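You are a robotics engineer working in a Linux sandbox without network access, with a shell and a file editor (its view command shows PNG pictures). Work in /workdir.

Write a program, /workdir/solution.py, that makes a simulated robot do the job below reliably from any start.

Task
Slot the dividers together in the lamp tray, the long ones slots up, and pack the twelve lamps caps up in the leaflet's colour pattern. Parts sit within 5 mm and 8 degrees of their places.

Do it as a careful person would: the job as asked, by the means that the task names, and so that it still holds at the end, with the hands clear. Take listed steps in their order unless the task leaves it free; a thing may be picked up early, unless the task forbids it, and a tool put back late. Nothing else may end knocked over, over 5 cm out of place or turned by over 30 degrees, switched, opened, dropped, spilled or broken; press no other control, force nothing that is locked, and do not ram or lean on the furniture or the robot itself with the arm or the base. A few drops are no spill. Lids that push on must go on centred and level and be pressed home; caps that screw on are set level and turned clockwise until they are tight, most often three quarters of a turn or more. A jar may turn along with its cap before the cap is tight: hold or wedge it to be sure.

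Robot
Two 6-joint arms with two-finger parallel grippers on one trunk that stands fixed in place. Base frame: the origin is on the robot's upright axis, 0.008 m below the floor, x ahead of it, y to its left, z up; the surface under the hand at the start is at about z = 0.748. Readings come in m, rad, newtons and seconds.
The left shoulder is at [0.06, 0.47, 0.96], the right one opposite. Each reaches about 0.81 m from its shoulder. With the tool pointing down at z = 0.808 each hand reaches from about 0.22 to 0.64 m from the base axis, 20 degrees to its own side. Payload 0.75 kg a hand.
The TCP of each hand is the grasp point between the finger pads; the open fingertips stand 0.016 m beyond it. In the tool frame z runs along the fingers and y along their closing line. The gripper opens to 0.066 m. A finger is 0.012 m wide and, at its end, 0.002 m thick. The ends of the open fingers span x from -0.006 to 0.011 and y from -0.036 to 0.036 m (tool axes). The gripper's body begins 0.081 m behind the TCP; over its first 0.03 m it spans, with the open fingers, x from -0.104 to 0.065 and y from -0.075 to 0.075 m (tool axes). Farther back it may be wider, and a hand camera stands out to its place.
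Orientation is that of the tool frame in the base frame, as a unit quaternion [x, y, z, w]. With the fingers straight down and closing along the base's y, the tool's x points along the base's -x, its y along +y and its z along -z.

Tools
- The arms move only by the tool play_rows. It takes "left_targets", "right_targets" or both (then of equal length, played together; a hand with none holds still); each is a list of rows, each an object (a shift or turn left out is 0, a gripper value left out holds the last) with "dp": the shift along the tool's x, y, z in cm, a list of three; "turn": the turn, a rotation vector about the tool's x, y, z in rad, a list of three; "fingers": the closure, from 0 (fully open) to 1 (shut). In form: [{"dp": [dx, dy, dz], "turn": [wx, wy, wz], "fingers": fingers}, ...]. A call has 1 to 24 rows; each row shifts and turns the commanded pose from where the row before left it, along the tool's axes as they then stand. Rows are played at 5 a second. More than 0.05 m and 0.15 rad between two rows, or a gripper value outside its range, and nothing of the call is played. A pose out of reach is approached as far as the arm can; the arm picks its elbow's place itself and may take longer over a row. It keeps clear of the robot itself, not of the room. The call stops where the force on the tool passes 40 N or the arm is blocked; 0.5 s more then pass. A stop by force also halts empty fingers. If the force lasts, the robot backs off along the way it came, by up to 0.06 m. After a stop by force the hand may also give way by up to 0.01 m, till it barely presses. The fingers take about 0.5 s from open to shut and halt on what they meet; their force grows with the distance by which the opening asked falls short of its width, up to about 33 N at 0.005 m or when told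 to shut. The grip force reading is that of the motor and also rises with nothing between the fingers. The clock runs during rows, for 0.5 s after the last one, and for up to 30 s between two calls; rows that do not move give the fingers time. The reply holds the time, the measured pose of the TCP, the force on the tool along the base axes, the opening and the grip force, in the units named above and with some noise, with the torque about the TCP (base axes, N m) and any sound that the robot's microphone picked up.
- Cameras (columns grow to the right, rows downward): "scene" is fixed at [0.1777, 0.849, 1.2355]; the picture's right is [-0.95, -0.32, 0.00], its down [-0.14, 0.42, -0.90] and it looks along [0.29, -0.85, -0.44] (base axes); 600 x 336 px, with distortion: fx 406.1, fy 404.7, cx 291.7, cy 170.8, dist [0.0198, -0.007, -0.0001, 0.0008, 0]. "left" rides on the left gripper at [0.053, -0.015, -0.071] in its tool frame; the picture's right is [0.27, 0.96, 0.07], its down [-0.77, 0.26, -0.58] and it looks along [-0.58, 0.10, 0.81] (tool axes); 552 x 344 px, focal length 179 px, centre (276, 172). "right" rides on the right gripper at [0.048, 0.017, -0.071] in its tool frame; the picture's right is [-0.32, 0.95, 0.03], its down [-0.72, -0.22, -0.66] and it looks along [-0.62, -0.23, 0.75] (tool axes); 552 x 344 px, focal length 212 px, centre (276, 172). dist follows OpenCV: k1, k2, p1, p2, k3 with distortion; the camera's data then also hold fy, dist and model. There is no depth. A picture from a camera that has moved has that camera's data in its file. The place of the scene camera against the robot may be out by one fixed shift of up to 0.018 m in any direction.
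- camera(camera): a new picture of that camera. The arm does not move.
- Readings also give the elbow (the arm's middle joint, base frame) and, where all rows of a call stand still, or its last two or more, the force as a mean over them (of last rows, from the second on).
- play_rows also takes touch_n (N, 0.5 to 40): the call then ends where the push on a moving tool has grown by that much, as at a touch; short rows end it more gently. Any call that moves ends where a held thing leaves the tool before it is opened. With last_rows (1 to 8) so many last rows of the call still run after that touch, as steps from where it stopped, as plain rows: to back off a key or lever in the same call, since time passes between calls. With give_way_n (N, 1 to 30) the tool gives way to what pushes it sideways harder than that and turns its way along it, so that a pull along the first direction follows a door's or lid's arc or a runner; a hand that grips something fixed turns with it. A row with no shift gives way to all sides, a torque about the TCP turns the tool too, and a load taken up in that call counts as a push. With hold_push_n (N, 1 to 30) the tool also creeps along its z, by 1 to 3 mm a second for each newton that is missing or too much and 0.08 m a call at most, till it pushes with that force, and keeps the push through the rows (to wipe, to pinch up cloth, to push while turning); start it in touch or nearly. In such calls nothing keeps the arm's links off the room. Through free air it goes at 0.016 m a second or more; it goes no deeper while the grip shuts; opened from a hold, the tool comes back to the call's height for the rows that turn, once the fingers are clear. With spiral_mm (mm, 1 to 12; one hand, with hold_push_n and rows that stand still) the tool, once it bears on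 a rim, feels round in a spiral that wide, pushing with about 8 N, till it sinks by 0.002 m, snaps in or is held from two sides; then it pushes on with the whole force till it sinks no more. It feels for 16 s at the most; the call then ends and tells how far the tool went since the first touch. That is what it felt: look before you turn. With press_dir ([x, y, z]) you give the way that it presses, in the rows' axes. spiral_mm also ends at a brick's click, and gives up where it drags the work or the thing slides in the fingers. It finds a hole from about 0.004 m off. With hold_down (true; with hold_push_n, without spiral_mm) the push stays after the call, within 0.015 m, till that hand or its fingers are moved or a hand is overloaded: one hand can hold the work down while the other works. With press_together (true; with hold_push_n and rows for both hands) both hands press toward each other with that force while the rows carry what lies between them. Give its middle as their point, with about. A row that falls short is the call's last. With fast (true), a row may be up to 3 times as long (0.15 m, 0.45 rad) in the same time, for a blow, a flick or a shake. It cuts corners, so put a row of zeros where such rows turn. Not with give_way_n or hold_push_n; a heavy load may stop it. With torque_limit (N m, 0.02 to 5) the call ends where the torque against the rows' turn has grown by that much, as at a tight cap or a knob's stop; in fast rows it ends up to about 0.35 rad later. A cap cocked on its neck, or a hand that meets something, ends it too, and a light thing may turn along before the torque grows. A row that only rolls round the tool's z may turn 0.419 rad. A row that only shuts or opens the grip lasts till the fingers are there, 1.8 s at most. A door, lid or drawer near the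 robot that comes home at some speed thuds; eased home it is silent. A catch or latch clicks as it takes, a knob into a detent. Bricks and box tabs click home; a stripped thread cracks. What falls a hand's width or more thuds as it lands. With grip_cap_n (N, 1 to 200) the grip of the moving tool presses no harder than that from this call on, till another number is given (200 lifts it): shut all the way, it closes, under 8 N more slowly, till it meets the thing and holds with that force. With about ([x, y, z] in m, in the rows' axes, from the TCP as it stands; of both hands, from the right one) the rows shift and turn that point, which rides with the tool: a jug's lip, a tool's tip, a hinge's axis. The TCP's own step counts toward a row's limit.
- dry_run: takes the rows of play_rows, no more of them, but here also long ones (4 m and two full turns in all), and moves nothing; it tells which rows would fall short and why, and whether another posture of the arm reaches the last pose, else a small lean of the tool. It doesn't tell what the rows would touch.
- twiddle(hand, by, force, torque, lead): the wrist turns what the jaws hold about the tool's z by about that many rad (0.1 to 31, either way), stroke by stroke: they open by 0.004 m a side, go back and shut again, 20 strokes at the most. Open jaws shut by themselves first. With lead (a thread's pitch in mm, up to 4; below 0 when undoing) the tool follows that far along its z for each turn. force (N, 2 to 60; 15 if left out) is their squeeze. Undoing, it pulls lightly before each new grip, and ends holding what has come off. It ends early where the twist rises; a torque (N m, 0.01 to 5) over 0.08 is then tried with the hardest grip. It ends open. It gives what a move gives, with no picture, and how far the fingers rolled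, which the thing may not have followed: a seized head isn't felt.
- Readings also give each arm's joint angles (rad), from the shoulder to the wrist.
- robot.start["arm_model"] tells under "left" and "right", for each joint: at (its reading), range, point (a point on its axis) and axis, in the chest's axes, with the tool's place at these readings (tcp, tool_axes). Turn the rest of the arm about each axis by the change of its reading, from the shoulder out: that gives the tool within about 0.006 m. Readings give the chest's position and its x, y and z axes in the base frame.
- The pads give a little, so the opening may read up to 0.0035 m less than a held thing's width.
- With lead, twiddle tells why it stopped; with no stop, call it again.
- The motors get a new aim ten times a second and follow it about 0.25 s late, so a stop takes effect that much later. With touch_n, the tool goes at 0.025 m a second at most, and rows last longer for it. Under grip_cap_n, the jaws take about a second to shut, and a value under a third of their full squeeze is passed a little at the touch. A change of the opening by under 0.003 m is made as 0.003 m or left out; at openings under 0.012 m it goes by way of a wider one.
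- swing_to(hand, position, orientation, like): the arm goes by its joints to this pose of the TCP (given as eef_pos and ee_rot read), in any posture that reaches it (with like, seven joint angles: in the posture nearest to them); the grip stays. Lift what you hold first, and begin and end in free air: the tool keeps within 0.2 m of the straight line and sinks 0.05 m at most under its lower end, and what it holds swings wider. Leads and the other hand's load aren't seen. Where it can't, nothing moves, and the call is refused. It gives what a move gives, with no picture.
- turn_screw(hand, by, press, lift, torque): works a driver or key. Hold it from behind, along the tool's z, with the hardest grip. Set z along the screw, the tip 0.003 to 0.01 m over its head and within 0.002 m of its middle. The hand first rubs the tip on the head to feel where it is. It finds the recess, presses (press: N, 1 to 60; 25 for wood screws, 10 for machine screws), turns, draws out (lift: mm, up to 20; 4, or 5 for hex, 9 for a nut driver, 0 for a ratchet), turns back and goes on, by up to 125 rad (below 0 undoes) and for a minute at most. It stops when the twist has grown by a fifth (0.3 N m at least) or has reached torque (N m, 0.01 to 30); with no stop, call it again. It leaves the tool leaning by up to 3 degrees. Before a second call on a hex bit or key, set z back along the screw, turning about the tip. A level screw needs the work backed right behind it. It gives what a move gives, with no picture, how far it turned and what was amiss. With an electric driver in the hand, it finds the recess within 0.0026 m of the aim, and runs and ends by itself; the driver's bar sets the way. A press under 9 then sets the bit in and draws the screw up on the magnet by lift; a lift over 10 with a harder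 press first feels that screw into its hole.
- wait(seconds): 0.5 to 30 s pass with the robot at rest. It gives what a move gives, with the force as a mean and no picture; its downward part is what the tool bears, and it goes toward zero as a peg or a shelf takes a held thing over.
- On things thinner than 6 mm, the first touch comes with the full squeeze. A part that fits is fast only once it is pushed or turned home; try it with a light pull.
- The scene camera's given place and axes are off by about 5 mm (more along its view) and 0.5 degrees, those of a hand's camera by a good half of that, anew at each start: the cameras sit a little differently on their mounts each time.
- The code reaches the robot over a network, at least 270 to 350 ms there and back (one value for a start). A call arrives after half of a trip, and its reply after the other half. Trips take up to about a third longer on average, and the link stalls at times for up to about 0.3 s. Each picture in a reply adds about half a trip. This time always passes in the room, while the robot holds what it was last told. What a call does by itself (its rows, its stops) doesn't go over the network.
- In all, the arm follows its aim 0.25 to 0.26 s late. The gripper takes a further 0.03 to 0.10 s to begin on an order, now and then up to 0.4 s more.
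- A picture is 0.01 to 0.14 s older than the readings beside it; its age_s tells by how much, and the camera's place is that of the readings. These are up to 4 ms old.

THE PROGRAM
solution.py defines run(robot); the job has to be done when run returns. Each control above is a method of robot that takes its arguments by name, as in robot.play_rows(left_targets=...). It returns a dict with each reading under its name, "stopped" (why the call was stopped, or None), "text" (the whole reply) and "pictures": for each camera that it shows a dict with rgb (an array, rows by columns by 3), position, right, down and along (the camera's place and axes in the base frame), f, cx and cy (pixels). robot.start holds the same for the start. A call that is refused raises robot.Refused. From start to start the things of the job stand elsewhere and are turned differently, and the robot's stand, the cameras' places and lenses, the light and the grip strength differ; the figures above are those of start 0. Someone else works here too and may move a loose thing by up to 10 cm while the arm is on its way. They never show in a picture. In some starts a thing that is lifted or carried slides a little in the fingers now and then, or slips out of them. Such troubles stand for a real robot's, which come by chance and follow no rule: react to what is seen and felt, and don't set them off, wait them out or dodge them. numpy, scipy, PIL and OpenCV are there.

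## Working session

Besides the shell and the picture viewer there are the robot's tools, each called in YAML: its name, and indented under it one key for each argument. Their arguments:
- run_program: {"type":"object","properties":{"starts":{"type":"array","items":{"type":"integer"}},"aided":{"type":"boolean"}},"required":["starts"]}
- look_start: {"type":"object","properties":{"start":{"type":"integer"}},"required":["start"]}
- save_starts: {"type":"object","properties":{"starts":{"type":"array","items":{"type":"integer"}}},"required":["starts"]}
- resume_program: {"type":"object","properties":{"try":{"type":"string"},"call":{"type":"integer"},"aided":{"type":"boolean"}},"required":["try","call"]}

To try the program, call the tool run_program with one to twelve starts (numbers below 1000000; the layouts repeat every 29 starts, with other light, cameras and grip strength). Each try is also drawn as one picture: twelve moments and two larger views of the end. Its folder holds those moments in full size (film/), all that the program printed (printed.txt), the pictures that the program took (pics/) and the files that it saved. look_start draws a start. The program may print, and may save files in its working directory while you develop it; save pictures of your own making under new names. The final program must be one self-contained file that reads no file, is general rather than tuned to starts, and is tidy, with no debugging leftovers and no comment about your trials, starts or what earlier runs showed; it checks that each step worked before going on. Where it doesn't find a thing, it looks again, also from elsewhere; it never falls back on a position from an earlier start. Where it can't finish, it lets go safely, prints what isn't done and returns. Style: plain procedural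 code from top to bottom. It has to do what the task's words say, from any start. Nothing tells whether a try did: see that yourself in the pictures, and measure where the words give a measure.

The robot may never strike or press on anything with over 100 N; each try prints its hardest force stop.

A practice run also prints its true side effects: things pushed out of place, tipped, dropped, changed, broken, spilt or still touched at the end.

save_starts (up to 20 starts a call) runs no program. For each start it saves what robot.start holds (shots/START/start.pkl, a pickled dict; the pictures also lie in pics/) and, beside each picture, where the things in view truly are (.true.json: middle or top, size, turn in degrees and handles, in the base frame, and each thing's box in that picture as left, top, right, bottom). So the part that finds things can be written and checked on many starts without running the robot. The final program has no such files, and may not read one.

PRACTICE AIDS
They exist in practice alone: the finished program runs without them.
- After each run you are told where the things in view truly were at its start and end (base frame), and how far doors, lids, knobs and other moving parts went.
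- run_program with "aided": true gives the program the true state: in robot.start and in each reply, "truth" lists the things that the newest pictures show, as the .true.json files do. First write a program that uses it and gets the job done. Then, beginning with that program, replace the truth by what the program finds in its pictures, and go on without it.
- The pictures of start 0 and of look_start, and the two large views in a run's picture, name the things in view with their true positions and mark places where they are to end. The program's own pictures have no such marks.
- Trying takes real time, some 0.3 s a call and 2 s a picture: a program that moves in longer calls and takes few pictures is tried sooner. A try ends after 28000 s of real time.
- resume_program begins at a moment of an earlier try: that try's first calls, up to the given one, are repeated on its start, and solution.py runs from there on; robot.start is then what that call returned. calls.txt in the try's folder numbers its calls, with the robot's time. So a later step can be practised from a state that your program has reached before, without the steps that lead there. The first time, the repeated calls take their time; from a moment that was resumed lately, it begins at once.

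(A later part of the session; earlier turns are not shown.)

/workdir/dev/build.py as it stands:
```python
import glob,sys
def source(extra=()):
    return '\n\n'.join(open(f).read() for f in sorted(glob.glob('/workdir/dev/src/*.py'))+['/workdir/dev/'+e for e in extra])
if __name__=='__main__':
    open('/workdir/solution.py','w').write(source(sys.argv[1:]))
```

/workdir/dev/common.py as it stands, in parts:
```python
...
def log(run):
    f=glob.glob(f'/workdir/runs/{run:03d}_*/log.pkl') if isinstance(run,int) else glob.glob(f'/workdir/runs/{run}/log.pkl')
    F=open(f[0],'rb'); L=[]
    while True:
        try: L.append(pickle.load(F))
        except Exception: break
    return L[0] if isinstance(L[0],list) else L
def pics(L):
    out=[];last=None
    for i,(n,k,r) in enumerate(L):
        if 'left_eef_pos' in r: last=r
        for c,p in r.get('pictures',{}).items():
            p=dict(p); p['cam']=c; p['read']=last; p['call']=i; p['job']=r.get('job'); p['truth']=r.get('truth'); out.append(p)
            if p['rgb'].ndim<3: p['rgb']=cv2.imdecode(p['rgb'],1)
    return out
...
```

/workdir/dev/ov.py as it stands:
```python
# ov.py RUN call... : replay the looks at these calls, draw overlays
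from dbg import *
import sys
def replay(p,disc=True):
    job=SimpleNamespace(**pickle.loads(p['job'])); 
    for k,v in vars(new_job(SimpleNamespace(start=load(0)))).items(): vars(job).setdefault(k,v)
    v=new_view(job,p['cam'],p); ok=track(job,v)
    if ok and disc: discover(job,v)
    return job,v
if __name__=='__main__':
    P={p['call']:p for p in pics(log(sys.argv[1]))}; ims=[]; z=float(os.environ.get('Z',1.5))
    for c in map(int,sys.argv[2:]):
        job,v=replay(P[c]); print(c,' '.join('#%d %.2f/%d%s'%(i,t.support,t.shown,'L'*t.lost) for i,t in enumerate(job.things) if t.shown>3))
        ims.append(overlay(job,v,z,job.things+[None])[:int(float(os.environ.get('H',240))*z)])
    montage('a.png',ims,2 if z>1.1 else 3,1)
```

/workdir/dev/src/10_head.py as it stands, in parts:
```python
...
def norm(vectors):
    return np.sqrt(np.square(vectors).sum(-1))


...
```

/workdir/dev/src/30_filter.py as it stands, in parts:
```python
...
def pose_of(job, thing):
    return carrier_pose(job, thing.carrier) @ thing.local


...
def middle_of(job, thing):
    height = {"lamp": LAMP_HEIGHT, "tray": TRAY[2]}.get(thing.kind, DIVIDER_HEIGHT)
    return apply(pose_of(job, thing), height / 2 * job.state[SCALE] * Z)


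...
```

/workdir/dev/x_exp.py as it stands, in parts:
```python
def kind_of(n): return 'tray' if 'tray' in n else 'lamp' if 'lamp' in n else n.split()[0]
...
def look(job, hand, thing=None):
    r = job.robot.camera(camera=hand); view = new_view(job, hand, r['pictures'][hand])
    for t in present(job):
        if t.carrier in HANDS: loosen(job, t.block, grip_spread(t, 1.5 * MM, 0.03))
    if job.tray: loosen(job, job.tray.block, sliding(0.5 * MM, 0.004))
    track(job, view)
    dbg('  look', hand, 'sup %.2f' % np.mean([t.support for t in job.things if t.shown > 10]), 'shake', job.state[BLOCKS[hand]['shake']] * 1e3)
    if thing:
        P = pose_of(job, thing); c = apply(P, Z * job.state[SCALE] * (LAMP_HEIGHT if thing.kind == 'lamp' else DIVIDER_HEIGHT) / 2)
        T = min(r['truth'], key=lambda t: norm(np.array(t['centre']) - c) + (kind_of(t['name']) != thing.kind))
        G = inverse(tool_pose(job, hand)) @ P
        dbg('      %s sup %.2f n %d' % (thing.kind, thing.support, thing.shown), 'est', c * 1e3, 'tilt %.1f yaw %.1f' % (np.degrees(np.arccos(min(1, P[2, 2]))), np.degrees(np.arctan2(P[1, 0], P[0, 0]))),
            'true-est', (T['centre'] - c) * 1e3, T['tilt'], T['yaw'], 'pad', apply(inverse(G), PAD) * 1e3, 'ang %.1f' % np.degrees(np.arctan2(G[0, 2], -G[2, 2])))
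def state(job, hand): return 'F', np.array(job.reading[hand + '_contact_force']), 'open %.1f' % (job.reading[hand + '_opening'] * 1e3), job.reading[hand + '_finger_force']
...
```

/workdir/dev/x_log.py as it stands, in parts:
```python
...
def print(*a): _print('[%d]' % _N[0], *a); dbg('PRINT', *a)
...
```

```bash
cd /workdir/runs; tail -8 016_start31/out.txt | cut -c1-190; echo; cat 016_start59/printed.txt; grep -n "MOVE\|PRINT\|LOST\|found" 016_start59/out.txt | cut -c1-170 | tail -28; cd ../dev; cat dbg.py | head -60
```

```text
[489 828]    down [-0.5  0.7 -1.2] F [2.3 4.4 4.2]
[490 830]    down [-0.5  0.4  0.7] F [3.7 6.6 7.1]
[491 830]   look r put 0.6s o23.2 tray 1.00/93 it 0.91/61 tilt 0.2 pad [ 1.1 -1.2 84.6] ang -30.5 | true [ 2.6 10.2 -1. ] 0
[493 832]   look r put 0.5s o38.2 tray 1.00/94 it 0.92/76 tilt 0.3 pad [ 1.7 -1.4 82.7] ang -30.7 | true [ 3.6  9.9 -1.3] 0
[495 835]   look r confirm 0.5s o38.2 tray 1.00/65 it 0.96/68 tilt 0.4 pad [  0.3  -2.8 139.3] ang -30.3 | true [ 3.7 10.  -1.3] 0
[495 835] END [ 1.  -0.2  0.4] tray [458.3  30.9] empty 1
[496 848] PRINT Not done. Not in place: blue lamp
[496 848] wall 748, in calls 581

[116] Setback: the short divider has slid in the fingers, or its place has moved
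[124] Setback: the short divider didn't go into its place
[133] Setback: the short divider didn't go into its place
[140] Setback: the short divider has slid in the fingers, or its place has moved
[367] Setback: the left arm stopped: stopped in row 10 (left hand): the held thing left the tool; the commanded pose is now the measured one
[568] Not done. Not in place: yellow lamp
39:[72 150] MOVE long divider #2 left  margin 9.0 tilt 10 [345.5 386.4 803.4] [465.   28.3 801.9]
58:[100 195] MOVE short divider #3 right  margin 9.0 tilt 10 [ 318.7 -247.9  802. ] [487.5 -64.2 801.5]
67:[116 225] PRINT Setback: the short divider has slid in the fingers, or its place has moved
68:[117 227] MOVE short divider #3 right  margin 9.0 tilt 17 held [484.8 -63.2 804.5]
75:[124 236] PRINT Setback: the short divider didn't go into its place
76:[125 239] MOVE short divider #3 right  margin 9.0 tilt 18 held [483.8 -62.8 805.4]
84:[133 248] PRINT Setback: the short divider didn't go into its place
85:[134 252] MOVE short divider #3 right  margin 9.0 tilt 20 held [422.7  30.8 805.2]
89:[140 260] PRINT Setback: the short divider has slid in the fingers, or its place has moved
90:[141 263] MOVE short divider #3 right  margin 9.0 tilt 29 held [421.3  30.5 805.3]
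105:[160 289] MOVE long divider #1 left  margin 9.0 tilt 20 [514.1  44.1 805.1] [515.7  49.1 801.1]
124:[187 331] MOVE short divider #4 right  margin 9.0 tilt -20 [ 363.8 -248.3  800.3] [489.2 -57.3 799. ]
143:[214 375] MOVE short divider #5 right  margin 9.0 tilt 10 [ 408.1 -236.9  802.7] [454.8 -13.9 801.1]
162:[243 424] MOVE blue lamp #16 right  margin 9.0 tilt 40 [ 546.3 -324.4  839.2] [593.5 -24.1 843.2]
181:[271 468] MOVE yellow lamp #9 left  margin 9.0 tilt 32 [692.2 270.7 839.8] [564.5  25.6 843.8]
198:[301 514] MOVE red lamp #6 left  margin 9.0 tilt 40 [744.1 371.4 839.6] [516.1  -4.3 843.5]
216:[327 554] MOVE yellow lamp #13 right  margin 8.9 tilt 24 [ 628.3 -383.1  840. ] [548.8 -53.  844. ]
233:[354 597] MOVE red lamp #8 left  margin 9.0 tilt 16 [560.3 522.  840. ] [535.8  70.8 844. ]
240:[367 621] PRINT Setback: the left arm stopped: stopped in row 10 (left hand): the held thing left the tool; the commanded pose is now the measured one
241:[371 626]   look l look_at 0.3s o66.0 tray 0.00/0 it 0.94/47 tilt 91.0 pad [-171.4  239.3  -33.3] ang 94.2 | true [ 0.6 -1.4  1.2] 91 lamp#8 found
244:[374 628] MOVE red lamp #8 left  margin 7.2 tilt 72 [610.2 407.8 765.9] [536.7  77.7 840.8]
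265:[407 687] MOVE blue lamp #11 left  margin 9.0 tilt 16 [318.8 -59.8 840. ] [489.3  41.3 843.9]
283:[434 728] MOVE blue lamp #17 right  margin 9.0 tilt 16 [ 521.2 -460.4  840. ] [472.4 -35.4 843.9]
301:[462 772] MOVE yellow lamp #10 left  margin 9.0 tilt 16 [576.2 227.9 840. ] [442.2  10.3 843.9]
318:[489 814] MOVE red lamp #15 right  margin 9.0 tilt 8 [ 498.6 -242.   839.8] [503.9 -81.8 843.8]
335:[515 854] MOVE blue lamp #7 left  margin 9.0 tilt -0 [444.7 384.2 839.5] [503.  120.9 843.5]
353:[541 895] MOVE red lamp #12 left  margin 9.0 tilt 0 [316.9 136.7 839.6] [413.3  55.2 843.5]
370:[568 941] PRINT Not done. Not in place: yellow lamp
import os; os.environ['OMP_NUM_THREADS']=os.environ['OPENBLAS_NUM_THREADS']='1'
from common import *
import build,time
open('/workdir/dev/sol_.py','w').write(build.source())
import sol_
from sol_ import *
np.set_printoptions(suppress=True,linewidth=220,precision=2)
def overlay(job,view,z=3,things=None):
    im=cv2.resize(np.uint8(np.clip(view.rgb,0,255)),None,fx=z,fy=z,interpolation=cv2.INTER_CUBIC)
    for t in (present(job)+[None] if things is None else things):
        m=finger_marks(job,view) if t is None else thing_marks(job,view,t)
        if not len(m): continue
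        d,w=nearest_edges(view,m,2,t is not None)
        for r,a,b in zip(m,d,w): cv2.circle(im,tuple(np.int32(np.round(((r[3:5]+.5)*z-.5)*16))),12,((0,255,0) if r[7]>=0 else (0,255,255)) if b>0.1 and abs(a)<1 else (255,0,255),-1,cv2.LINE_AA,4)
    return im
def kind_of(n): return 'tray' if 'tray' in n else 'lamp' if 'lamp' in n else n.split()[0]
def setread(job,r):
    job.reading=r
    for h in HANDS: job.read[h]=read_pose(job,h)
```

```bash
cd /workdir/dev; Z=1 H=344 python3 ov.py 016_start31 329 331 333
```

```text
329 #0 0.99/69 #1 1.00/18 #2 1.00/4 #3 0.99/23 #5 1.00/13 #6 0.17/9 #7 0.86/19 #9 0.97/37 #10 0.97/51 #12 0.48/17 #13 0.93/48 #16 0.79/11
331 #0 0.99/154 #1 0.99/36 #2 1.00/42 #4 0.98/71 #5 0.94/35 #9 0.93/35 #10 0.93/44 #11 1.00/8 #13 0.95/55 #14 0.93/39 #15 0.87/12
333 #0 1.00/44 #1 1.00/11 #3 1.00/22 #5 0.96/8 #7 0.82/17 #9 0.91/35 #10 0.94/43 #12 0.46/16 #13 0.96/45 #14 0.97/44 #16 0.10/3
```

View /workdir/view/a.png

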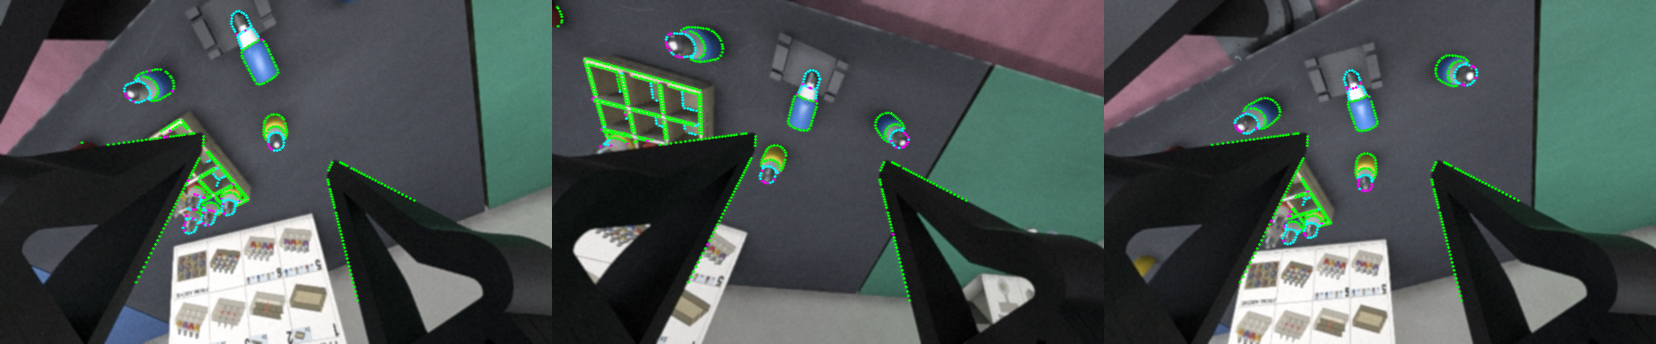

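```bash
cd /workdir/dev; cat > t1.py <<'E'
from dbg import *
L=log('016_start59'); last=None
for i,(n,k,r) in enumerate(L):
    for t in r.get('truth') or []:
        if 'yellow' in t['name'] and abs(t['centre'][1]+0.14)<0.12 and t['centre'][0]>0.55:
            key=(t['name'],round(t['centre'][0],2),round(t['centre'][1],2),t['tilt'])
            if key!=last: print(i,t['name'],t['centre'],t['tilt'],t.get('turn'))
            last=key
E
python3 t1.py | head -30; awk -F'[][ ]' '$2>=100 && $2<=187' ../runs/016_start59/out.txt | cut -c1-170 | head -70
```

```text
113 yellow lamp [0.588, -0.138, 0.758] 91 None
[100 195]   look l confirm 0.3s o14.3 tray 0.94/329 it 0.95/66 tilt 0.2 pad [ 39.5   1.1 146.8] ang -9.4 | true [-3.8  3.6 -1.2] 0
[100 195] END [ 1.  -0.   0.2] tray [506.5  14.2] empty 15
[100 195] MOVE short divider #3 right  margin 9.0 tilt 10 [ 318.7 -247.9  802. ] [487.5 -64.2 801.5]
[103 204]   look r take 0.2s o27.9 tray 0.00/0 it 0.96/103 tilt 0.0 pad [ 60.5  -0.2 148.8] ang -10.0 | true [-3.1  1.8 -0.8] 0
[105 207]   look r close_in 0.2s o27.9 tray 0.00/0 it 0.97/113 tilt 0.0 pad [58.   0.2 83. ] ang -10.0 | true [-3.2  1.6 -0.7] 0
[107 209]   look r close_in 0.2s o27.9 tray 0.00/0 it 0.98/108 tilt 0.1 pad [59.3 -1.7 52.6] ang -9.7 | true [-3.2  1.6 -0.6] 0
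[108 211]    settle 1 [-1.7  0.3 -1. ] -> [-0.9  0.9  0.1]
[110 213]   look r take 0.2s o3.1 tray 0.00/0 it 0.91/11 tilt 0.1 pad [58.4  0.2 51.8] ang -10.3 | true [-3.6  0.6 -0.7] 0
[112 216]   look r take 0.2s o3.1 tray 0.00/0 it 0.50/11 tilt 0.1 pad [58.4  0.3 52. ] ang -10.3 | true [ -4.7   7.2 -20.2] 15
[114 221]   look r watch 0.6s o3.1 tray 1.00/267 it 0.91/13 tilt 6.7 pad [60.1  0.3 54.6] ang -16.5 | true [ -5.8  -1.4 -11.3] 15
[116 225]   look r watch 0.3s o3.1 tray 0.93/237 it 0.74/14 tilt 0.6 pad [60.2  0.3 55.1] ang -16.9 | true [ -5.   -1.5 -10.7] 9
[116 225] PRINT Setback: the short divider has slid in the fingers, or its place has moved
[117 227] MOVE short divider #3 right  margin 9.0 tilt 17 held [484.8 -63.2 804.5]
[118 227]   look r watch 0.4s o3.1 tray 1.00/265 it 0.70/14 tilt 1.2 pad [60.4  0.3 55.8] ang -17.3 | true [-4.7 -0.7 -9.2] 9
[120 230]   look r watch 0.4s o3.1 tray 0.97/237 it 0.84/13 tilt 0.4 pad [60.7  0.3 55.9] ang -17.4 | true [-4.7 -1.2 -9.2] 8
[121 233]    down [-1.2 -0.  -2.9] F [2.6 1.6 6. ]
[122 234]    down [0.4 1.  2. ] F [1.2 0.3 8. ]
[123 236]    down [ 3.2  3.4 12.6] F [ 6.8  7.6 17.5]
[124 236]   look r put 0.4s o3.1 tray 0.89/256 it 0.70/13 tilt 0.6 pad [60.6  0.3 56. ] ang -17.8 | true [ -6.2  -2.6 -11.8] 10
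[124 236] PRINT Setback: the short divider didn't go into its place
[125 239] MOVE short divider #3 right  margin 9.0 tilt 18 held [483.8 -62.8 805.4]
[126 239]   look r watch 0.3s o3.1 tray 0.88/263 it 0.77/13 tilt 0.4 pad [60.8  0.2 56.2] ang -18.5 | true [ -6.2  -1.5 -11.2] 10
[128 242]   look r watch 0.3s o3.1 tray 0.92/235 it 0.70/13 tilt 0.8 pad [61.1  0.1 56. ] ang -19.2 | true [ -6.5  -1.3 -10.5] 10
[129 244]    settle 1 [ 1.   1.5 -2.1] -> [ 0.4  0.7 -0.3]
[130 245]    down [ 0.   0.7 -1.2] F [2.8 2.  5.2]
[131 247]    down [0.4 1.1 0.9] F [ 5.7  6.8 12.4]
[132 248]    down [ 3.9  3.8 12.7] F [ 4.8  5.4 17.8]
[133 248]   look r put 0.4s o3.1 tray 0.88/250 it 0.61/12 tilt 0.7 pad [61.2  0.1 55.9] ang -19.6 | true [ -6.3  -2.4 -11.9] 10
[133 248] PRINT Setback: the short divider didn't go into its place
[134 252] MOVE short divider #3 right  margin 9.0 tilt 20 held [422.7  30.8 805.2]
[136 254]   look r watch 0.3s o3.1 tray 0.93/299 it 0.82/12 tilt 0.3 pad [61.2  0.1 55.9] ang -19.9 | true [ -6.2  -1.9 -11.3] 10
[138 256]   look r watch 0.3s o3.1 tray 0.86/346 it 0.83/11 tilt 0.7 pad [61.2  0.1 56. ] ang -20.4 | true [ -6.1  -2.  -10.8] 10
[140 260]   look l look_at 0.5s o66.0 tray 0.96/135 it 0.98/52 tilt 9.7 pad [60.7  0.1 56. ] ang -29.5 | true [-0.9  0.1 -1.6] 10
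[140 260] PRINT Setback: the short divider has slid in the fingers, or its place has moved
[141 263] MOVE short divider #3 right  margin 9.0 tilt 29 held [421.3  30.5 805.3]
[144 267]   look r watch 0.3s o3.1 tray 0.91/284 it 0.76/11 tilt 0.2 pad [61.3  0.3 55.8] ang -29.4 | true [-1.1  0.1 -1.8] 1
[146 271]   look l look_at 0.4s o66.0 tray 0.96/172 it 1.00/45 tilt 0.4 pad [61.4  0.3 55.5] ang -29.9 | true [-0.9 -0.  -1.6] 1
[148 274]   look r watch 0.3s o3.1 tray 0.79/319 it 0.76/11 tilt 0.1 pad [61.5  0.3 55.3] ang -29.8 | true [-1.3 -0.2 -1.9] 1
[149 274]   look l look_at 0.4s o66.0 tray 0.97/143 it 0.99/48 tilt 0.1 pad [61.5  0.3 55.5] ang -29.8 | true [-1.3 -0.  -1.8] 1
[150 277]    down [-1.1 -0.2 -1.5] F [2.  2.1 5.2]
[151 278]    down [-0.7 -1.  -1.4] F [1.2 2.8 5.7]
[152 280]    down [-1.4 -0.5 -2.9] F [-0.1 -0.6  5.1]
[153 281]    down [-2.1 -0.7 -2.9] F [-0.3 -0.6  5. ]
[154 283]    down [-0.8 -1.2 -1.1] F [2.9 3.3 5.1]
[155 284]    down [0.2 0.5 1.7] F [-10.7 -12.3   5.3]
[156 284]   look r put 0.4s o3.1 tray 0.92/301 it 1.00/1 tilt 0.3 pad [61.5  0.3 55.4] ang -29.8 | true [-1.2 -0.  -1.6] 0
[158 286]   look r put 0.4s o14.3 tray 0.94/293 it 0.93/45 tilt 0.2 pad [60.2  0.5 54.3] ang -30.2 | true [-1.1  0.6 -0.8] 0 low#2 0.55/37
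[160 289]   look r confirm 0.4s o14.3 tray 0.88/291 it 1.00/67 tilt 0.2 pad [ 59.1   1.4 150. ] ang -30.4 | true [-1.1  0.6 -1.1] 0
[160 289] END [0.5 0.4 0.6] tray [503.7  16.1] empty 15
[160 289] MOVE long divider #1 left  margin 9.0 tilt 20 [514.1  44.1 805.1] [515.7  49.1 801.1]
[163 297]   look l look_at 0.4s o66.0 tray 1.00/303 it 0.97/90 tilt 0.3 pad [-94.7 -10.6 225.6] ang -17.3 | true [-2.2  2.  -1.6] 0
[166 302]   look l close_in 0.3s o27.9 tray 0.99/287 it 0.86/90 tilt 0.3 pad [-20.6   0.6  84.4] ang -20.3 | true [-2.3  1.8 -1.6] 0
[168 304]   look l close_in 0.3s o27.9 tray 0.93/155 it 0.74/98 tilt 0.1 pad [-21.4   0.6  52.6] ang -20.3 | true [-2.3  2.  -1.5] 0
[170 307]   look l take 0.3s o3.1 tray 0.99/172 it 0.85/26 tilt 0.5 pad [-21.   -0.   52.6] ang -19.7 | true [-2.6  1.5 -1.3] 0
[172 310]   look l take 0.6s o3.1 tray 0.72/172 it 0.65/36 tilt 1.1 pad [-19.1  -0.   53.1] ang -19.1 | true [-1.4  0.2 -1.2] 1 low#2 0.47/78
[173 310]   look l watch 0.6s o3.1 tray 0.71/173 it 0.65/35 tilt 0.9 pad [-19.    0.   53.1] ang -19.2 | true [-1.2  0.1 -1.1] 1 low#2 0.49/79
[175 315]   look l watch 0.7s o3.1 tray 0.67/284 it 0.63/34 tilt 0.1 pad [-19.   -0.   53.2] ang -19.3 | true [-1.1 -0.2 -0.7] 0 low#2 0.55/91 low#3 0.13/63
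[176 317]    settle 1 [ 1.9 -0.  -5.3] -> [-0.8 -0.1 -3.8]
[177 319]    down [-0.3  0.2 -1.3] F [ 1.5 -0.2  4.8]
[178 320]    down [-0.3 -0.7 -0.5] F [ 3.3 -1.4  5.4]
[179 321]    down [ 0.1  0.1 -2.8] F [ 3.  -2.4  5.2]
[180 323]    down [0.6 0.7 0.1] F [ 3.1 -2.2  5.2]
[181 324]    down [ 0.8  0.1 -0.3] F [ 2.6 -3.   5.4]
[182 326]    down [ 1.1 -0.1  1.7] F [ 2.7 -1.4  6.3]
[183 326]   look l put 0.4s o3.1 tray 0.99/177 it 0.78/27 tilt 0.2 pad [-18.9   0.   53.1] ang -19.3 | true [-1.8  0.  -1.1] 0
[185 328]   look l put 0.3s o14.3 tray 1.00/134 it 0.82/41 tilt 0.1 pad [-18.5  -1.   50. ] ang -18.9 | true [-1.  -1.5 -0.7] 0
[187 331]   look l confirm 0.3s o14.3 tray 1.00/286 it 0.98/61 tilt 0.1 pad [-20.3  -0.9 149.5] ang -18.9 | true [-1.1 -1.3 -0.7] 0
[187 331] END [ 0.3 -0.1  0.1] tray [503.3  18. ] empty 14
[187 331] MOVE short divider #4 right  margin 9.0 tilt -20 [ 363.8 -248.3  800.3] [489.2 -57.3 799. ]
```

```bash
cd /workdir/runs; awk -F'[][ ]' '$2>=440 && $2<=490' 016_start65/out.txt | cut -c1-230 | head -40; echo; cat 016_start63/printed.txt; grep -h "!! stopped" */out.txt | cut -c1-150
```

```text
[440 734]   look l put 0.5s o38.1 tray 1.00/136 it 0.92/78 tilt 0.9 pad [-2.1  1.8 86.1] ang -26.1 | true [56.2  2.4  0.7] 0
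[442 736]   look l confirm 0.4s o38.1 tray 1.00/166 it 0.97/70 tilt 0.9 pad [ -3.3   1.7 135.8] ang -26.0 | true [56.3  2.4  0.8] 0
[442 736] END [ 1.  -0.3  0.9] tray [430.3 -38.5] empty 2
[442 736] MOVE blue lamp #7 left  margin 5.4 tilt 32 [431.6 311.4 838. ] [ 420.5 -110.7  841.6]
[444 741]   look l look_at 0.4s o65.9 tray 1.00/97 it 0.99/47 tilt 0.0 pad [-13.3  26.7 258.5] ang 0.2 | true [ -32.1 -262.2    4. ] 0
[447 749]   look l close_in 0.4s o48.0 tray 1.00/87 it 0.96/101 tilt 0.0 pad [ -1.8  -0.2 116.8] ang -31.9 | true [ -32.  -262.2    4.1] 0
[449 751]   look l close_in 0.4s o48.0 tray 1.00/56 it 0.93/144 tilt 0.0 pad [-1.   0.3 83.3] ang -31.9 | true [ -32.  -262.3    4. ] 0
[451 754]   look l take 0.4s o24.4 tray 1.00/70 it 0.96/130 tilt 0.9 pad [ 0.1  0.1 83.4] ang -32.6 | true [ -31.3 -262.6    4.3] 0
[453 757]   look l take 0.5s o24.4 tray 1.00/130 it 0.97/130 tilt 1.1 pad [ 0.1  0.1 83.4] ang -32.5 | true [ -31.2 -261.5 -127.4] 0
[455 763]   look l watch 0.3s o23.0 tray 1.00/25 it 0.86/129 tilt 1.6 pad [ 0.1  0.  84.5] ang -30.7 | true [  14.9   53.4 -117.6] 0
[457 765]   look l watch 0.4s o23.0 tray 0.97/72 it 0.88/128 tilt 0.4 pad [-0.1  0.  84.4] ang -30.7 | true [ 14.8  55.7 -62.5] 0 low#9 0.25/12
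[459 768]    !! stopped in row 2 (left hand): the force on the tool passed its limit at 40 N (the readings are from after the stop); the commanded pose is now the measured one []
[459 769] PRINT Setback: the left arm stopped: stopped in row 2 (left hand): the force on the tool passed its limit at 40 N (the readings are from after the stop); the commanded pose is now the measured one
[460 771] MOVE blue lamp #7 left  margin 3.5 tilt 31 held [ 420.3 -110.7  842.5]
[463 774]   look l watch 0.3s o23.0 tray 1.00/33 it 0.91/129 tilt 0.6 pad [-0.   0.1 84.6] ang -30.7 | true [  20.1   48.2 -121.2] 0
[465 776]   look l watch 0.3s o23.0 tray 0.97/74 it 0.88/129 tilt 0.2 pad [-0.   0.1 84.5] ang -30.6 | true [ 15.4  55.8 -62.6] 0
[467 778]    !! stopped in row 2 (left hand): the force on the tool passed its limit at 40 N (the readings are from after the stop); the commanded pose is now the measured one []
[467 780] PRINT Setback: the left arm stopped: stopped in row 2 (left hand): the force on the tool passed its limit at 40 N (the readings are from after the stop); the commanded pose is now the measured one
[468 782] MOVE blue lamp #7 left  margin 9.0 tilt 31 held [314.8   1.5 839.1]
[471 786]   look l watch 0.5s o23.0 tray 1.00/50 it 0.96/127 tilt 0.5 pad [ 0.3  0.3 84.9] ang -30.8 | true [  77.3    0.6 -121.4] 0
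[473 789]   look l watch 0.5s o23.0 tray 1.00/83 it 0.98/128 tilt 0.4 pad [ 0.2  0.2 84.8] ang -30.8 | true [ 78.3  -0.1 -27.9] 0
[474 792]    settle 1 [ 0.5 -1.3 -2. ] -> [ 0.8 -1.1  0.1]
[475 793]    down [-0.3  0.3 -0.8] F [ 2.2 -2.9  5. ]
[476 795]    down [ 0.5 -0.7  0.3] F [ 1.8 -3.6  6.9]
[477 795]   look l put 0.5s o23.0 tray 1.00/114 it 0.97/127 tilt 0.4 pad [ 0.2  0.3 84.9] ang -30.9 | true [77.6  1.6  4.6] 0
[479 797]   look l put 0.4s o37.9 tray 1.00/110 it 0.96/142 tilt 0.6 pad [ 1.3  1.9 82.9] ang -31.6 | true [77.3  2.2  4.6] 0
[481 800]   look l confirm 0.5s o37.9 tray 1.00/143 it 0.97/87 tilt 0.6 pad [  3.5   2.6 139.6] ang -31.6 | true [77.3  2.3  4.6] 0
[481 800] END [68.7 -4.1  0.6] tray [430.1 -38.3] empty 2
[481 800] MOVE blue lamp #7 right  margin 9.0 tilt 0 [317.3   0.9 837.1] [ 422.7 -114.5  841.2]
[484 810]   look r take 0.5s o48.0 tray 1.00/282 it 0.98/74 tilt 0.4 pad [  0.2   2.2 135.2] ang 0.2 | true [77.3  2.2  4.4] 0
[486 812]   look r close_in 0.5s o48.0 tray 1.00/289 it 0.98/87 tilt 0.3 pad [ -1.4   2.2 109.9] ang 0.5 | true [77.2  2.1  4.3] 0
[488 815]   look r close_in 0.5s o48.0 tray 1.00/195 it 0.98/103 tilt 0.2 pad [-1.2  1.1 80.8] ang 0.4 | true [77.2  2.   4.2] 0
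[489 817]    settle 1 [1.5 0.5 2.7] -> [0.6 0.4 2.6]

[69] Setback: the long divider didn't go into its place
[73] Setback: the long divider has slid in the fingers, or its place has moved
[118] Setback: the long divider didn't go into its place
[577] Done: the dividers are slotted together and the lamps stand in the leaflet's pattern.
[190 352]    !! stopped in row 6 (left hand): the held thing left the tool; the commanded pose is now the measured one []
[325 551]    !! stopped in row 5 (left hand): the held thing left the tool; the commanded pose is now the measured one []
[451 786]    !! stopped in row 7 (left hand): the held thing left the tool; the commanded pose is now the measured one []
[475 830]    !! stopped in row 6 (right hand): the held thing left the tool; the commanded pose is now the measured one []
[367 617]    !! stopped in row 10 (left hand): the held thing left the tool; the commanded pose is now the measured one [('heard', 'thud')]
[459 768]    !! stopped in row 2 (left hand): the force on the tool passed its limit at 40 N (the readings are from after the stop); the commanded pos
[467 778]    !! stopped in row 2 (left hand): the force on the tool passed its limit at 40 N (the readings are from after the stop); the commanded pos
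```

```bash
cd /workdir/dev; cat > t1.py <<'E'
from dbg import *
import sys
L=log(sys.argv[1])
for i in range(int(sys.argv[2]),int(sys.argv[3])):
    n,k,r=L[i]
    if n!='play_rows': print(i,n); continue
    h='left' if 'left_targets' in k else 'right'; rows=k[h+'_targets']
    print(i,h[0],len(rows),np.sum([x.get('dp',[0,0,0]) for x in rows],0)*10,'pos',np.array(r[h+'_eef_pos'])*1e3,'F',np.array(r[h+'_contact_force']),'q',np.delete(r[h+'_joint angles'],2).round(2), 'STOP' if r['stopped'] else '')
E
python3 t1.py 016_start65 454 469; python3 t1.py 016_start61 475 487
```

```text
454 l 17 [-308.62   86.79   81.23] pos [ 424.4 -107.9  959.8] F [-16.7  26.7  -4.8] q [ 1.    0.95  0.48  0.02  1.14 -0.16] 
455 camera
456 l 6 [34.92 -6.68 53.34] pos [ 423.5 -111.4  904.8] F [ 3.9 -5.6  6.2] q [ 1.01  0.98  0.6   0.01  1.02 -0.17] 
457 camera
458 l 2 [-18.77   2.55 -25.96] pos [ 423.  -111.5  902. ] F [  7.6 -11.7  -5.1] q [ 1.01  0.98  0.6  -0.    1.01 -0.16] 
459 l 2 [ 0.62 -1.61  1.95] pos [ 422.6 -112.3  901.2] F [-8.8 13.4 -2.7] q [ 1.02  0.98  0.62 -0.01  1.   -0.16] STOP
460 l 6 [-51.92   7.28 -96.94] pos [ 417.7 -104.5  985.6] F [ 0.3  1.  -9.7] q [ 1.02  0.89  0.5  -0.    1.16 -0.15] 
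461 swing_to
462 l 3 [4.24 0.42 9.48] pos [ 419.5 -104.2  964. ] F [-17.   27.5  -6.6] q [ 1.01  0.95  0.46 -0.01  1.2  -0.14] 
463 camera
464 l 6 [27.   -6.61 58.72] pos [ 422.9 -111.9  905.1] F [ 4.2 -6.   6.6] q [ 1.02  0.98  0.6  -0.01  1.02 -0.15] 
465 camera
466 l 2 [-2.28  2.9  -0.44] pos [ 422.5 -112.5  900.6] F [-18.   28.3  -3.5] q [ 1.01  0.99  0.6  -0.    1.02 -0.16] 
467 l 2 [-13.57   2.18 -21.13] pos [ 423.4 -111.4  898. ] F [-5.8 10.7 -3.4] q [ 1.01  0.98  0.61 -0.    1.   -0.16] STOP
468 l 6 [-50.05   8.09 -97.66] pos [ 417.9 -103.1  982.2] F [ 1.4 -0.5 -7.7] q [ 1.02  0.9   0.5  -0.01  1.17 -0.14] 
475 l 6 [64.19 -1.45 27.24] pos [587.9 -10.  934.9] F [ 7.3 -4.3 19.5] q [ 0.55  0.99  0.79  1.19  0.81 -1.51] 
476 camera
477 camera
478 l 5 [ 7.04 -0.67  2.22] pos [587.9 -13.  933.7] F [ 9.3 -6.6 20.6] q [ 0.55  0.99  0.82  1.3   0.79 -1.63] 
479 l 5 [ 3.79 -0.39 -0.46] pos [587.5 -12.7 933.4] F [14.1 -9.3 21.8] q [ 0.55  0.99  0.83  1.32  0.79 -1.65] 
480 l 5 [ 3.02  0.48 -0.71] pos [587.9 -11.1 933.6] F [-2.6 -0.7 21.1] q [ 0.55  0.99  0.83  1.31  0.79 -1.63] 
481 l 5 [-8.65  3.08 -1.79] pos [589.1 -11.8 933.5] F [-17.9   9.1  20.2] q [ 0.55  1.    0.81  1.3   0.8  -1.62] 
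482 l 5 [12.95 -3.67  1.83] pos [588.6 -11.9 933.1] F [-3.1 -0.6 23.5] q [ 0.55  1.    0.82  1.31  0.8  -1.64] 
483 l 5 [ 3.79 -0.11 -0.12] pos [589.5 -11.3 933. ] F [ 16.7 -11.9  24.5] q [ 0.55  0.99  0.82  1.31  0.79 -1.64] 
484 l 5 [ 3.11 -0.14 -0.43] pos [589.5 -11.1 933.2] F [ 9.1 -6.7 24.6] q [ 0.55  0.99  0.83  1.31  0.79 -1.64] 
485 l 5 [ 2.86 -3.21 -0.04] pos [588.6 -10.5 933. ] F [ 5.4 -7.2 24.5] q [ 0.55  0.99  0.83  1.31  0.79 -1.64] 
486 l 5 [-114.91   15.12  -42.15] pos [591.4  -3.7 953.9] F [-1.9 -0.4 -8. ] q [ 0.54  0.95  0.82  1.22  0.81 -1.56] 
```

```bash
cd /workdir/runs; awk -F'[][ ]' '$2>=44 && $2<=135' 016_start63/out.txt | grep -v close_in | cut -c1-150 | head -70
```

```text
[44 109]   look r look_at 0.2s o66.0 tray 1.00/26 123c
[44 109] MOVE long divider #2 left  margin 9.0 tilt 20 [318.1 390.3 795.8] [540.5  84.8 796.5]
[47 116]   look l look_at 0.3s o66.0 tray 0.00/0 it 0.94/99 tilt 0.3 pad [ 27.2  20.6 236.8] ang 0.1 | true [ 4.9  0.1 -1. ] 0
[53 128]    settle 1 [-1.1  1.2 -0.7] -> [-0.2  0.1 -0.4]
[55 130]   look l take 0.2s o2.6 tray 0.00/0 it 0.75/56 tilt 0.9 pad [-19.   -0.4  45.3] ang -19.3 | true [ 5.5  0.2 -0.1] 0
[57 133]   look l take 0.3s o2.6 tray 0.00/0 it 0.55/52 tilt 0.9 pad [-19.7  -0.3  44.9] ang -19.7 | true [ 6.4 -0.3  0.9] 0 low#2 0.55/52
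[60 142]   look l watch 0.5s o2.6 tray 0.98/212 it 0.90/36 tilt 1.1 pad [-20.3  -0.3  44.9] ang -19.8 | true [3.8 0.2 0.2] 1 low#3 0.30/40
[62 145]   look l watch 0.4s o2.6 tray 0.99/314 it 0.88/37 tilt 0.4 pad [-20.3  -0.3  44.9] ang -19.8 | true [ 3.6 -0.6 -0.1] 0
[63 147]    settle 1 [ 0.5 -1.5 -0.8] -> [-0.  -1.3  0.5]
[64 149]    down [-0.   1.4 -2.8] F [ 5.  -2.5  5.7]
[65 150]    down [-0.   0.9  1. ] F [ 4.6 -1.9  8.2]
[66 152]    down [-0.5 -2.2  3.4] F [ 2.6 -2.1  8.8]
[67 153]    down [ 0.  -3.6  5.2] F [ 6.8 -5.6 11.6]
[68 155]    down [ 2.  -4.1 14.3] F [ 4.4 -3.9 16.9]
[69 155]   look l put 0.5s o2.7 tray 0.91/357 it 0.13/55 tilt 0.9 pad [-20.1  -0.2  44.9] ang -19.9 | true [ 2.6  2.8 -4.5] 13 low#2 0.13/55
[69 155] PRINT Setback: the long divider didn't go into its place
[70 159] MOVE long divider #2 left  margin 9.0 tilt 20 held [541.   86.7 795.9]
[71 159]   look l watch 0.6s o2.6 tray 0.99/214 it 0.13/55 tilt 0.7 pad [-20.   -0.2  44.7] ang -20.0 | true [ 3.2  3.2 -3.2] 13 low#2 0.13/55 low#3 0
[73 164]   look r look_at 0.4s o66.0 tray 0.98/266 it 0.89/40 tilt 13.0 pad [-19.9  -0.2  43.5] ang -33.5 | true [ 3.9 -1.2 -0.8] 13
[73 164] PRINT Setback: the long divider has slid in the fingers, or its place has moved
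[74 166] MOVE long divider #2 left  margin 9.0 tilt 33 held [540.1  89.2 794.2]
[77 172]   look l watch 1.9s o2.6 tray 0.99/193 it 0.44/46 tilt 0.3 pad [-20.3   0.1  43.5] ang -33.5 | true [ 4.1 -0.8 -0.7] 0 short#3 LOST low#2 0.4
[79 178]   look r look_at 1.6s o66.0 tray 0.98/261 it 0.95/45 tilt 0.3 pad [-20.    0.1  43.2] ang -33.6 | true [ 4.2 -0.8 -1.1] 0
[81 182]   look l watch 1.7s o2.6 tray 0.99/292 it 0.82/37 tilt 2.3 pad [-19.4   0.3  40.6] ang -35.3 | true [ 4.7 -2.6 -3.3] 0
[82 185]    settle 1 [ 0.9 -3.  -4.4] -> [-0.2  0.4 -3.5]
[83 187]    down [-1.7  0.7 -5.4] F [-3.8  1.5  4.6]
[84 188]    down [-0.8  0.7 -3.1] F [ 4.4 -2.1  5.1]
[85 190]    down [-0.2  0.  -1.9] F [ 4.7 -2.1  4.1]
[86 191]    down [-0.6  0.4 -3.8] F [ 0.4 -1.   3.8]
[87 193]    down [-0.6  0.2 -2.7] F [ 5.1 -2.5  5.8]
[88 194]    down [ 1.9 -0.8  4. ] F [-10.    6.4   7.6]
[89 196]    down [ 2.6 -1.5  7.7] F [ 7.9 -2.4 12.9]
[90 196]   look l put 0.3s o2.6 tray 1.00/334 it 0.75/28 tilt 1.3 pad [-23.1   0.5  38.5] ang -36.9 | true [ 4.4  1.1 -5.7] 0 short#3 found
[92 199]   look l put 0.4s o13.6 tray 1.00/302 it 0.90/39 tilt 2.8 pad [-23.9  -1.3  40.7] ang -36.6 | true [ 2.9  2.1 -2.4] 0
[94 202]   look l confirm 0.4s o13.6 tray 1.00/372 it 0.97/78 tilt 1.0 pad [-19.7  -0.3 130.8] ang -36.0 | true [ 5.5 -2.1 -5.5] 0 low#3 0.30/34
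[94 202] END [1.5 5.1 1. ] tray [521.3  63.1] empty 17
[94 202] MOVE long divider #1 left  margin 4.1 tilt 20 [353.3 432.4 795.4] [543.1  85.  795.2]
[97 211]   look l look_at 0.3s o65.6 tray 0.00/0 it 0.90/101 tilt 0.0 pad [ 26.1  23.2 236. ] ang 0.1 | true [ 5.  -0.8 -0.6] 0
[104 223]   look l take 0.3s o2.6 tray 0.00/0 it 0.76/54 tilt 0.6 pad [19.4  0.1 44.5] ang -20.0 | true [ 5.3 -0.4 -0.9] 0
[106 226]   look l take 0.4s o2.6 tray 0.00/0 it 0.69/54 tilt 0.5 pad [19.6  0.1 44.8] ang -19.9 | true [5.4 0.6 0.3] 0
[108 231]   look l watch 1.8s o2.6 tray 0.98/209 it 0.89/54 tilt 0.5 pad [19.8  0.1 44.9] ang -19.9 | true [ 3.9 -0.2  0.3] 1 short#3 LOST low#5 0.30/
[110 236]   look l watch 1.7s o2.6 tray 1.00/363 it 0.55/42 tilt 0.8 pad [19.8  0.1 45. ] ang -20.0 | true [ 3.7 -1.1 -0.1] 1 low#1 0.55/42
[112 241]   look r look_at 1.6s o66.0 tray 0.94/162 it 0.93/52 tilt 0.7 pad [19.4  0.  44.6] ang -19.8 | true [ 4.1 -1.1 -0.9] 1 low#2 0.41/51
[115 248]    settle 3 [ 2.8 -1.2 -1.2] -> [-0.   1.2  1.2]
[116 249]    down [ 0.2 -0.6  2.1] F [-17.3  14.    5.2]
[117 250]    down [ 2.9 -1.4 12.1] F [11.6 -7.4 18. ]
[118 250]   look l put 0.4s o2.7 tray 1.00/315 it 0.73/53 tilt 0.8 pad [19.4 -0.  42.6] ang -20.8 | true [ 3.  -1.4 -1.9] 1 short#3 found low#2 0.11/3
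[118 250] PRINT Setback: the long divider didn't go into its place
[119 254] MOVE long divider #1 left  margin 9.0 tilt 21 held [495.   78.5 793.2]
[122 259]   look l watch 0.4s o2.6 tray 0.99/353 it 0.85/37 tilt 0.7 pad [19.3 -0.1 43.6] ang -20.1 | true [ 4.  -0.6 -0.8] 0
[124 262]   look l watch 0.5s o2.6 tray 1.00/368 it 0.95/53 tilt 0.1 pad [18.9 -0.2 42.5] ang -20.3 | true [ 4.1 -1.8 -2.1] 0
[126 266]    settle 2 [ 0.5 -1.7 -4.4] -> [0.1 0.7 1.5]
[127 267]    down [-0.7  0.7 -1.6] F [ 4.  -3.1  4.6]
[128 269]    down [-0.7  0.5 -1.2] F [ 4.2 -2.5  5.9]
[129 270]    down [-1.1  1.  -2.6] F [ 1.6 -0.4  4.3]
[130 272]    down [ 0.   0.3 -1.2] F [ 4.4 -2.8  5.5]
[131 273]    down [-1.   1.1 -2.6] F [-3.   2.4  4.8]
[132 275]    down [ 1.  -0.9  2.7] F [ 4.  -2.5  8.1]
[133 276]    down [ 1.1 -1.   5.3] F [-7.5  7.   9.7]
[134 276]   look l put 0.3s o2.6 tray 1.00/212 it 0.76/51 tilt 0.3 pad [18.7 -0.2 42.8] ang -20.4 | true [ 3.7 -1.9 -2.3] 0
```

```bash
cd /workdir/dev; Z=1.7 H=300 python3 ov.py 016_start63 57 62 92 94
```

```text
57 #1 0.96/82 #2 0.55/52 #11 1.00/28 #13 0.96/86 #14 0.90/51
62 #0 0.99/314 #2 0.88/37 #3 0.63/38 #4 0.90/46 #5 0.97/31 #6 0.91/36 #9 0.91/92
92 #0 1.00/302 #2 0.90/39 #3 0.86/12 #4 0.79/28 #9 0.78/46
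94 #0 1.00/372 #2 0.97/78 #3 0.30/34 #4 0.90/45 #5 0.99/27 #6 1.00/14 #7 1.00/10 #9 0.93/102 #16 1.00/11
```

View /workdir/view/a.png

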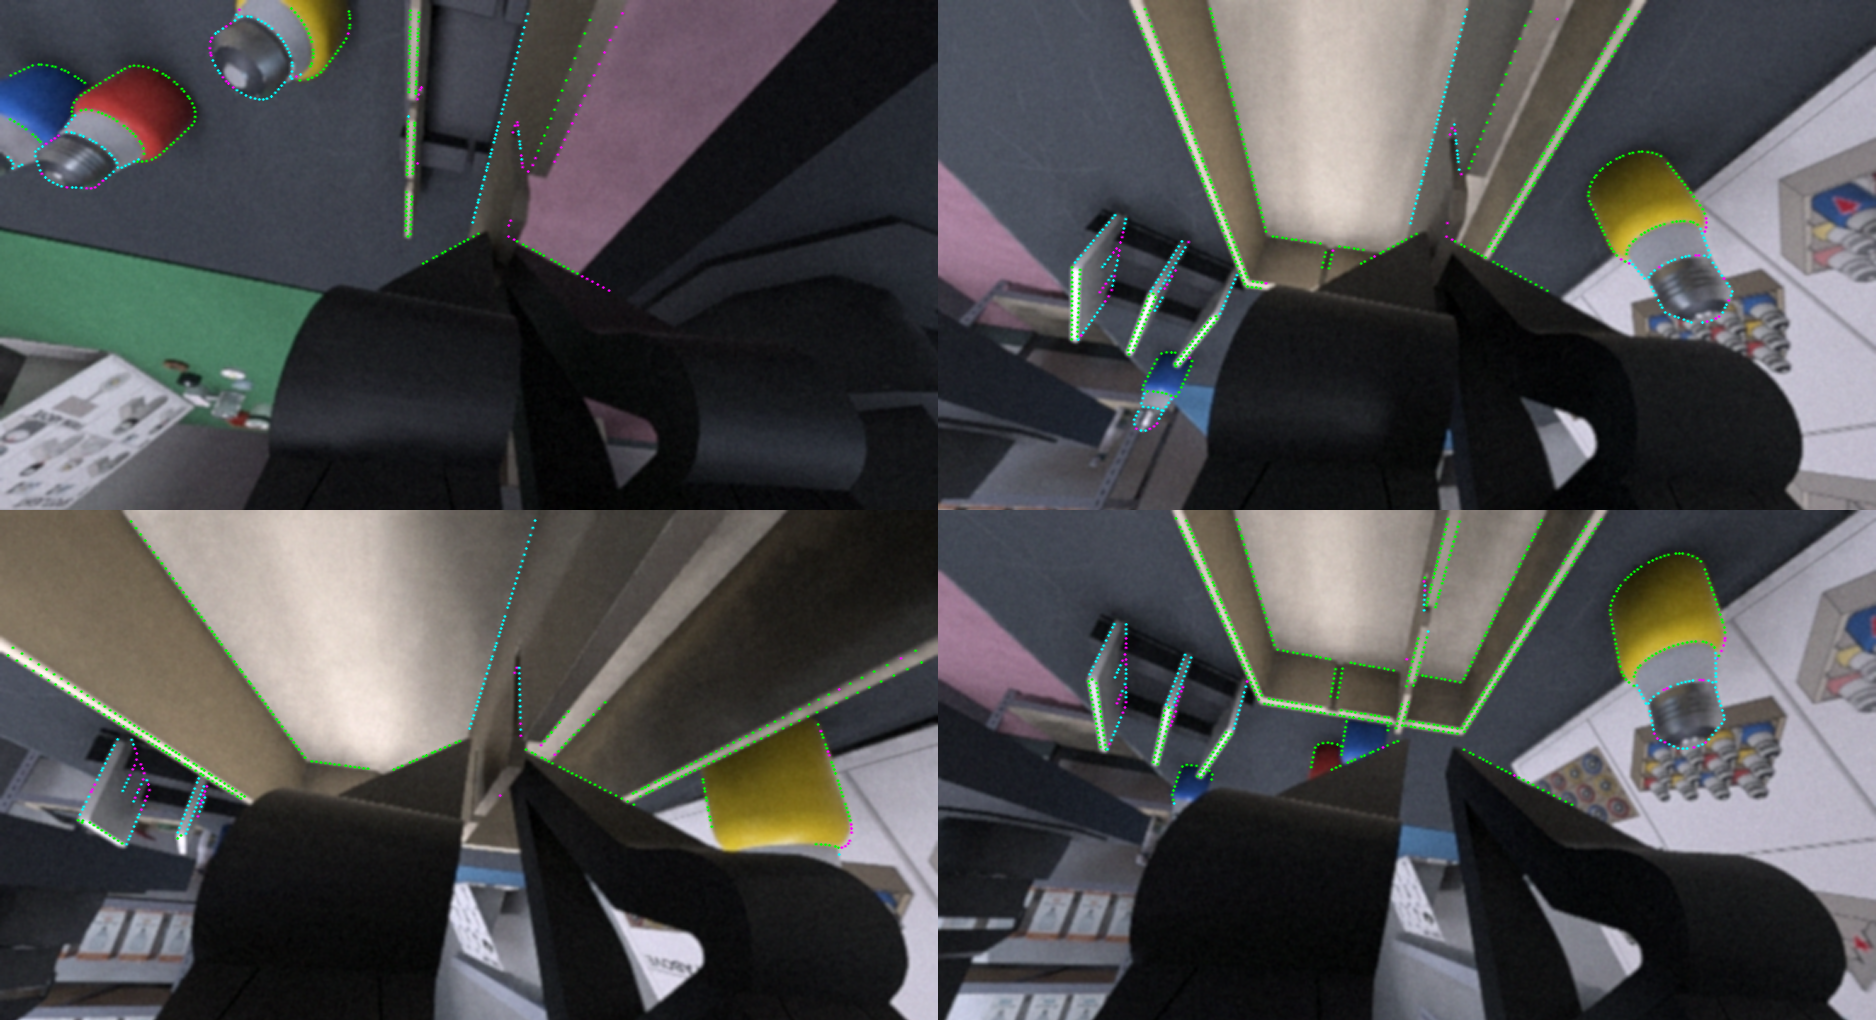

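```bash
cd /workdir/dev; cat > rel.py <<'E'
from ov import *
P={p['call']:p for p in pics(log(sys.argv[1]))}; i=int(sys.argv[2])
for c in map(int,sys.argv[3:]):
    job,v=replay(P[c],False); th=job.things[i]; T=P[c]['truth']
    out=[]
    for t in (job.tray,th):
        m=middle_of(job,t); r=min(T,key=lambda q:norm(np.array(q['centre'])-m)+(kind_of(q['name'])!=t.kind)); Q=pose_of(job,t)
        out+=[r['name'],(r['centre']-m)@pose_of(job,job.tray)[:3,:3]*1e3,'yaw %.1f'%(np.degrees(np.arctan2(Q[1,0],Q[0,0]))%180),{k:r[k] for k in r if k not in('name','centre','box')}]
    print(c,'scale %.4f'%job.state[0],*out)
E
python3 rel.py 016_start63 2 53 62 69 79 94 2>&1 | cut -c1-420 | tail -5;  python3 rel.py 016_start63 2 55 62 69 79 94 2>&1 | cut -c1-420
```

```text
Traceback (most recent call last):
  File "/workdir/dev/rel.py", line 4, in <module>
    job,v=replay(P[c],False); th=job.things[i]; T=P[c]['truth']
                 ~^^^
KeyError: 53
55 scale 0.9379 lamp tray [ 1.61  3.24 -1.81] yaw 97.2 {'size': [0.209, 0.152, 0.047], 'yaw': -83.0, 'tilt': 0, 'foot_top_z': [0.737, 0.784]} long divider [ 0.49  5.45 -0.06] yaw 96.3 {'size': [0.2, 0.004, 0.053], 'yaw': -84.0, 'tilt': 0, 'foot_top_z': [0.742, 0.795]}
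62 scale 0.9384 lamp tray [ 1.63  3.25 -1.59] yaw 97.2 {'size': [0.209, 0.152, 0.047], 'yaw': -83.0, 'tilt': 0, 'foot_top_z': [0.737, 0.784]} long divider [ 1.08  3.48 -0.14] yaw 97.2 {'size': [0.2, 0.004, 0.053], 'yaw': 97.0, 'tilt': 0, 'foot_top_z': [0.803, 0.857]}
69 scale 0.9390 lamp tray [ 1.3   3.43 -1.28] yaw 97.1 {'size': [0.209, 0.152, 0.047], 'yaw': -83.0, 'tilt': 0, 'foot_top_z': [0.737, 0.784]} long divider [-2.42  2.92 -4.48] yaw 97.5 {'size': [0.2, 0.004, 0.053], 'yaw': 97.0, 'tilt': 13, 'foot_top_z': [0.74, 0.836]}
79 scale 0.9391 lamp tray [ 2.09  4.23 -1.11] yaw 97.0 {'size': [0.209, 0.152, 0.047], 'yaw': -83.0, 'tilt': 0, 'foot_top_z': [0.737, 0.784]} long divider [ 1.32  4.05 -1.07] yaw 97.3 {'size': [0.2, 0.004, 0.053], 'yaw': 97.0, 'tilt': 0, 'foot_top_z': [0.865, 0.919]}
94 scale 0.9394 lamp tray [ 1.64  3.56 -0.98] yaw 97.7 {'size': [0.209, 0.152, 0.047], 'yaw': -83.0, 'tilt': 0, 'foot_top_z': [0.737, 0.784]} long divider [ 2.86  5.17 -5.5 ] yaw 97.6 {'size': [0.2, 0.004, 0.053], 'yaw': 97.0, 'tilt': 0, 'foot_top_z': [0.741, 0.794]}
```

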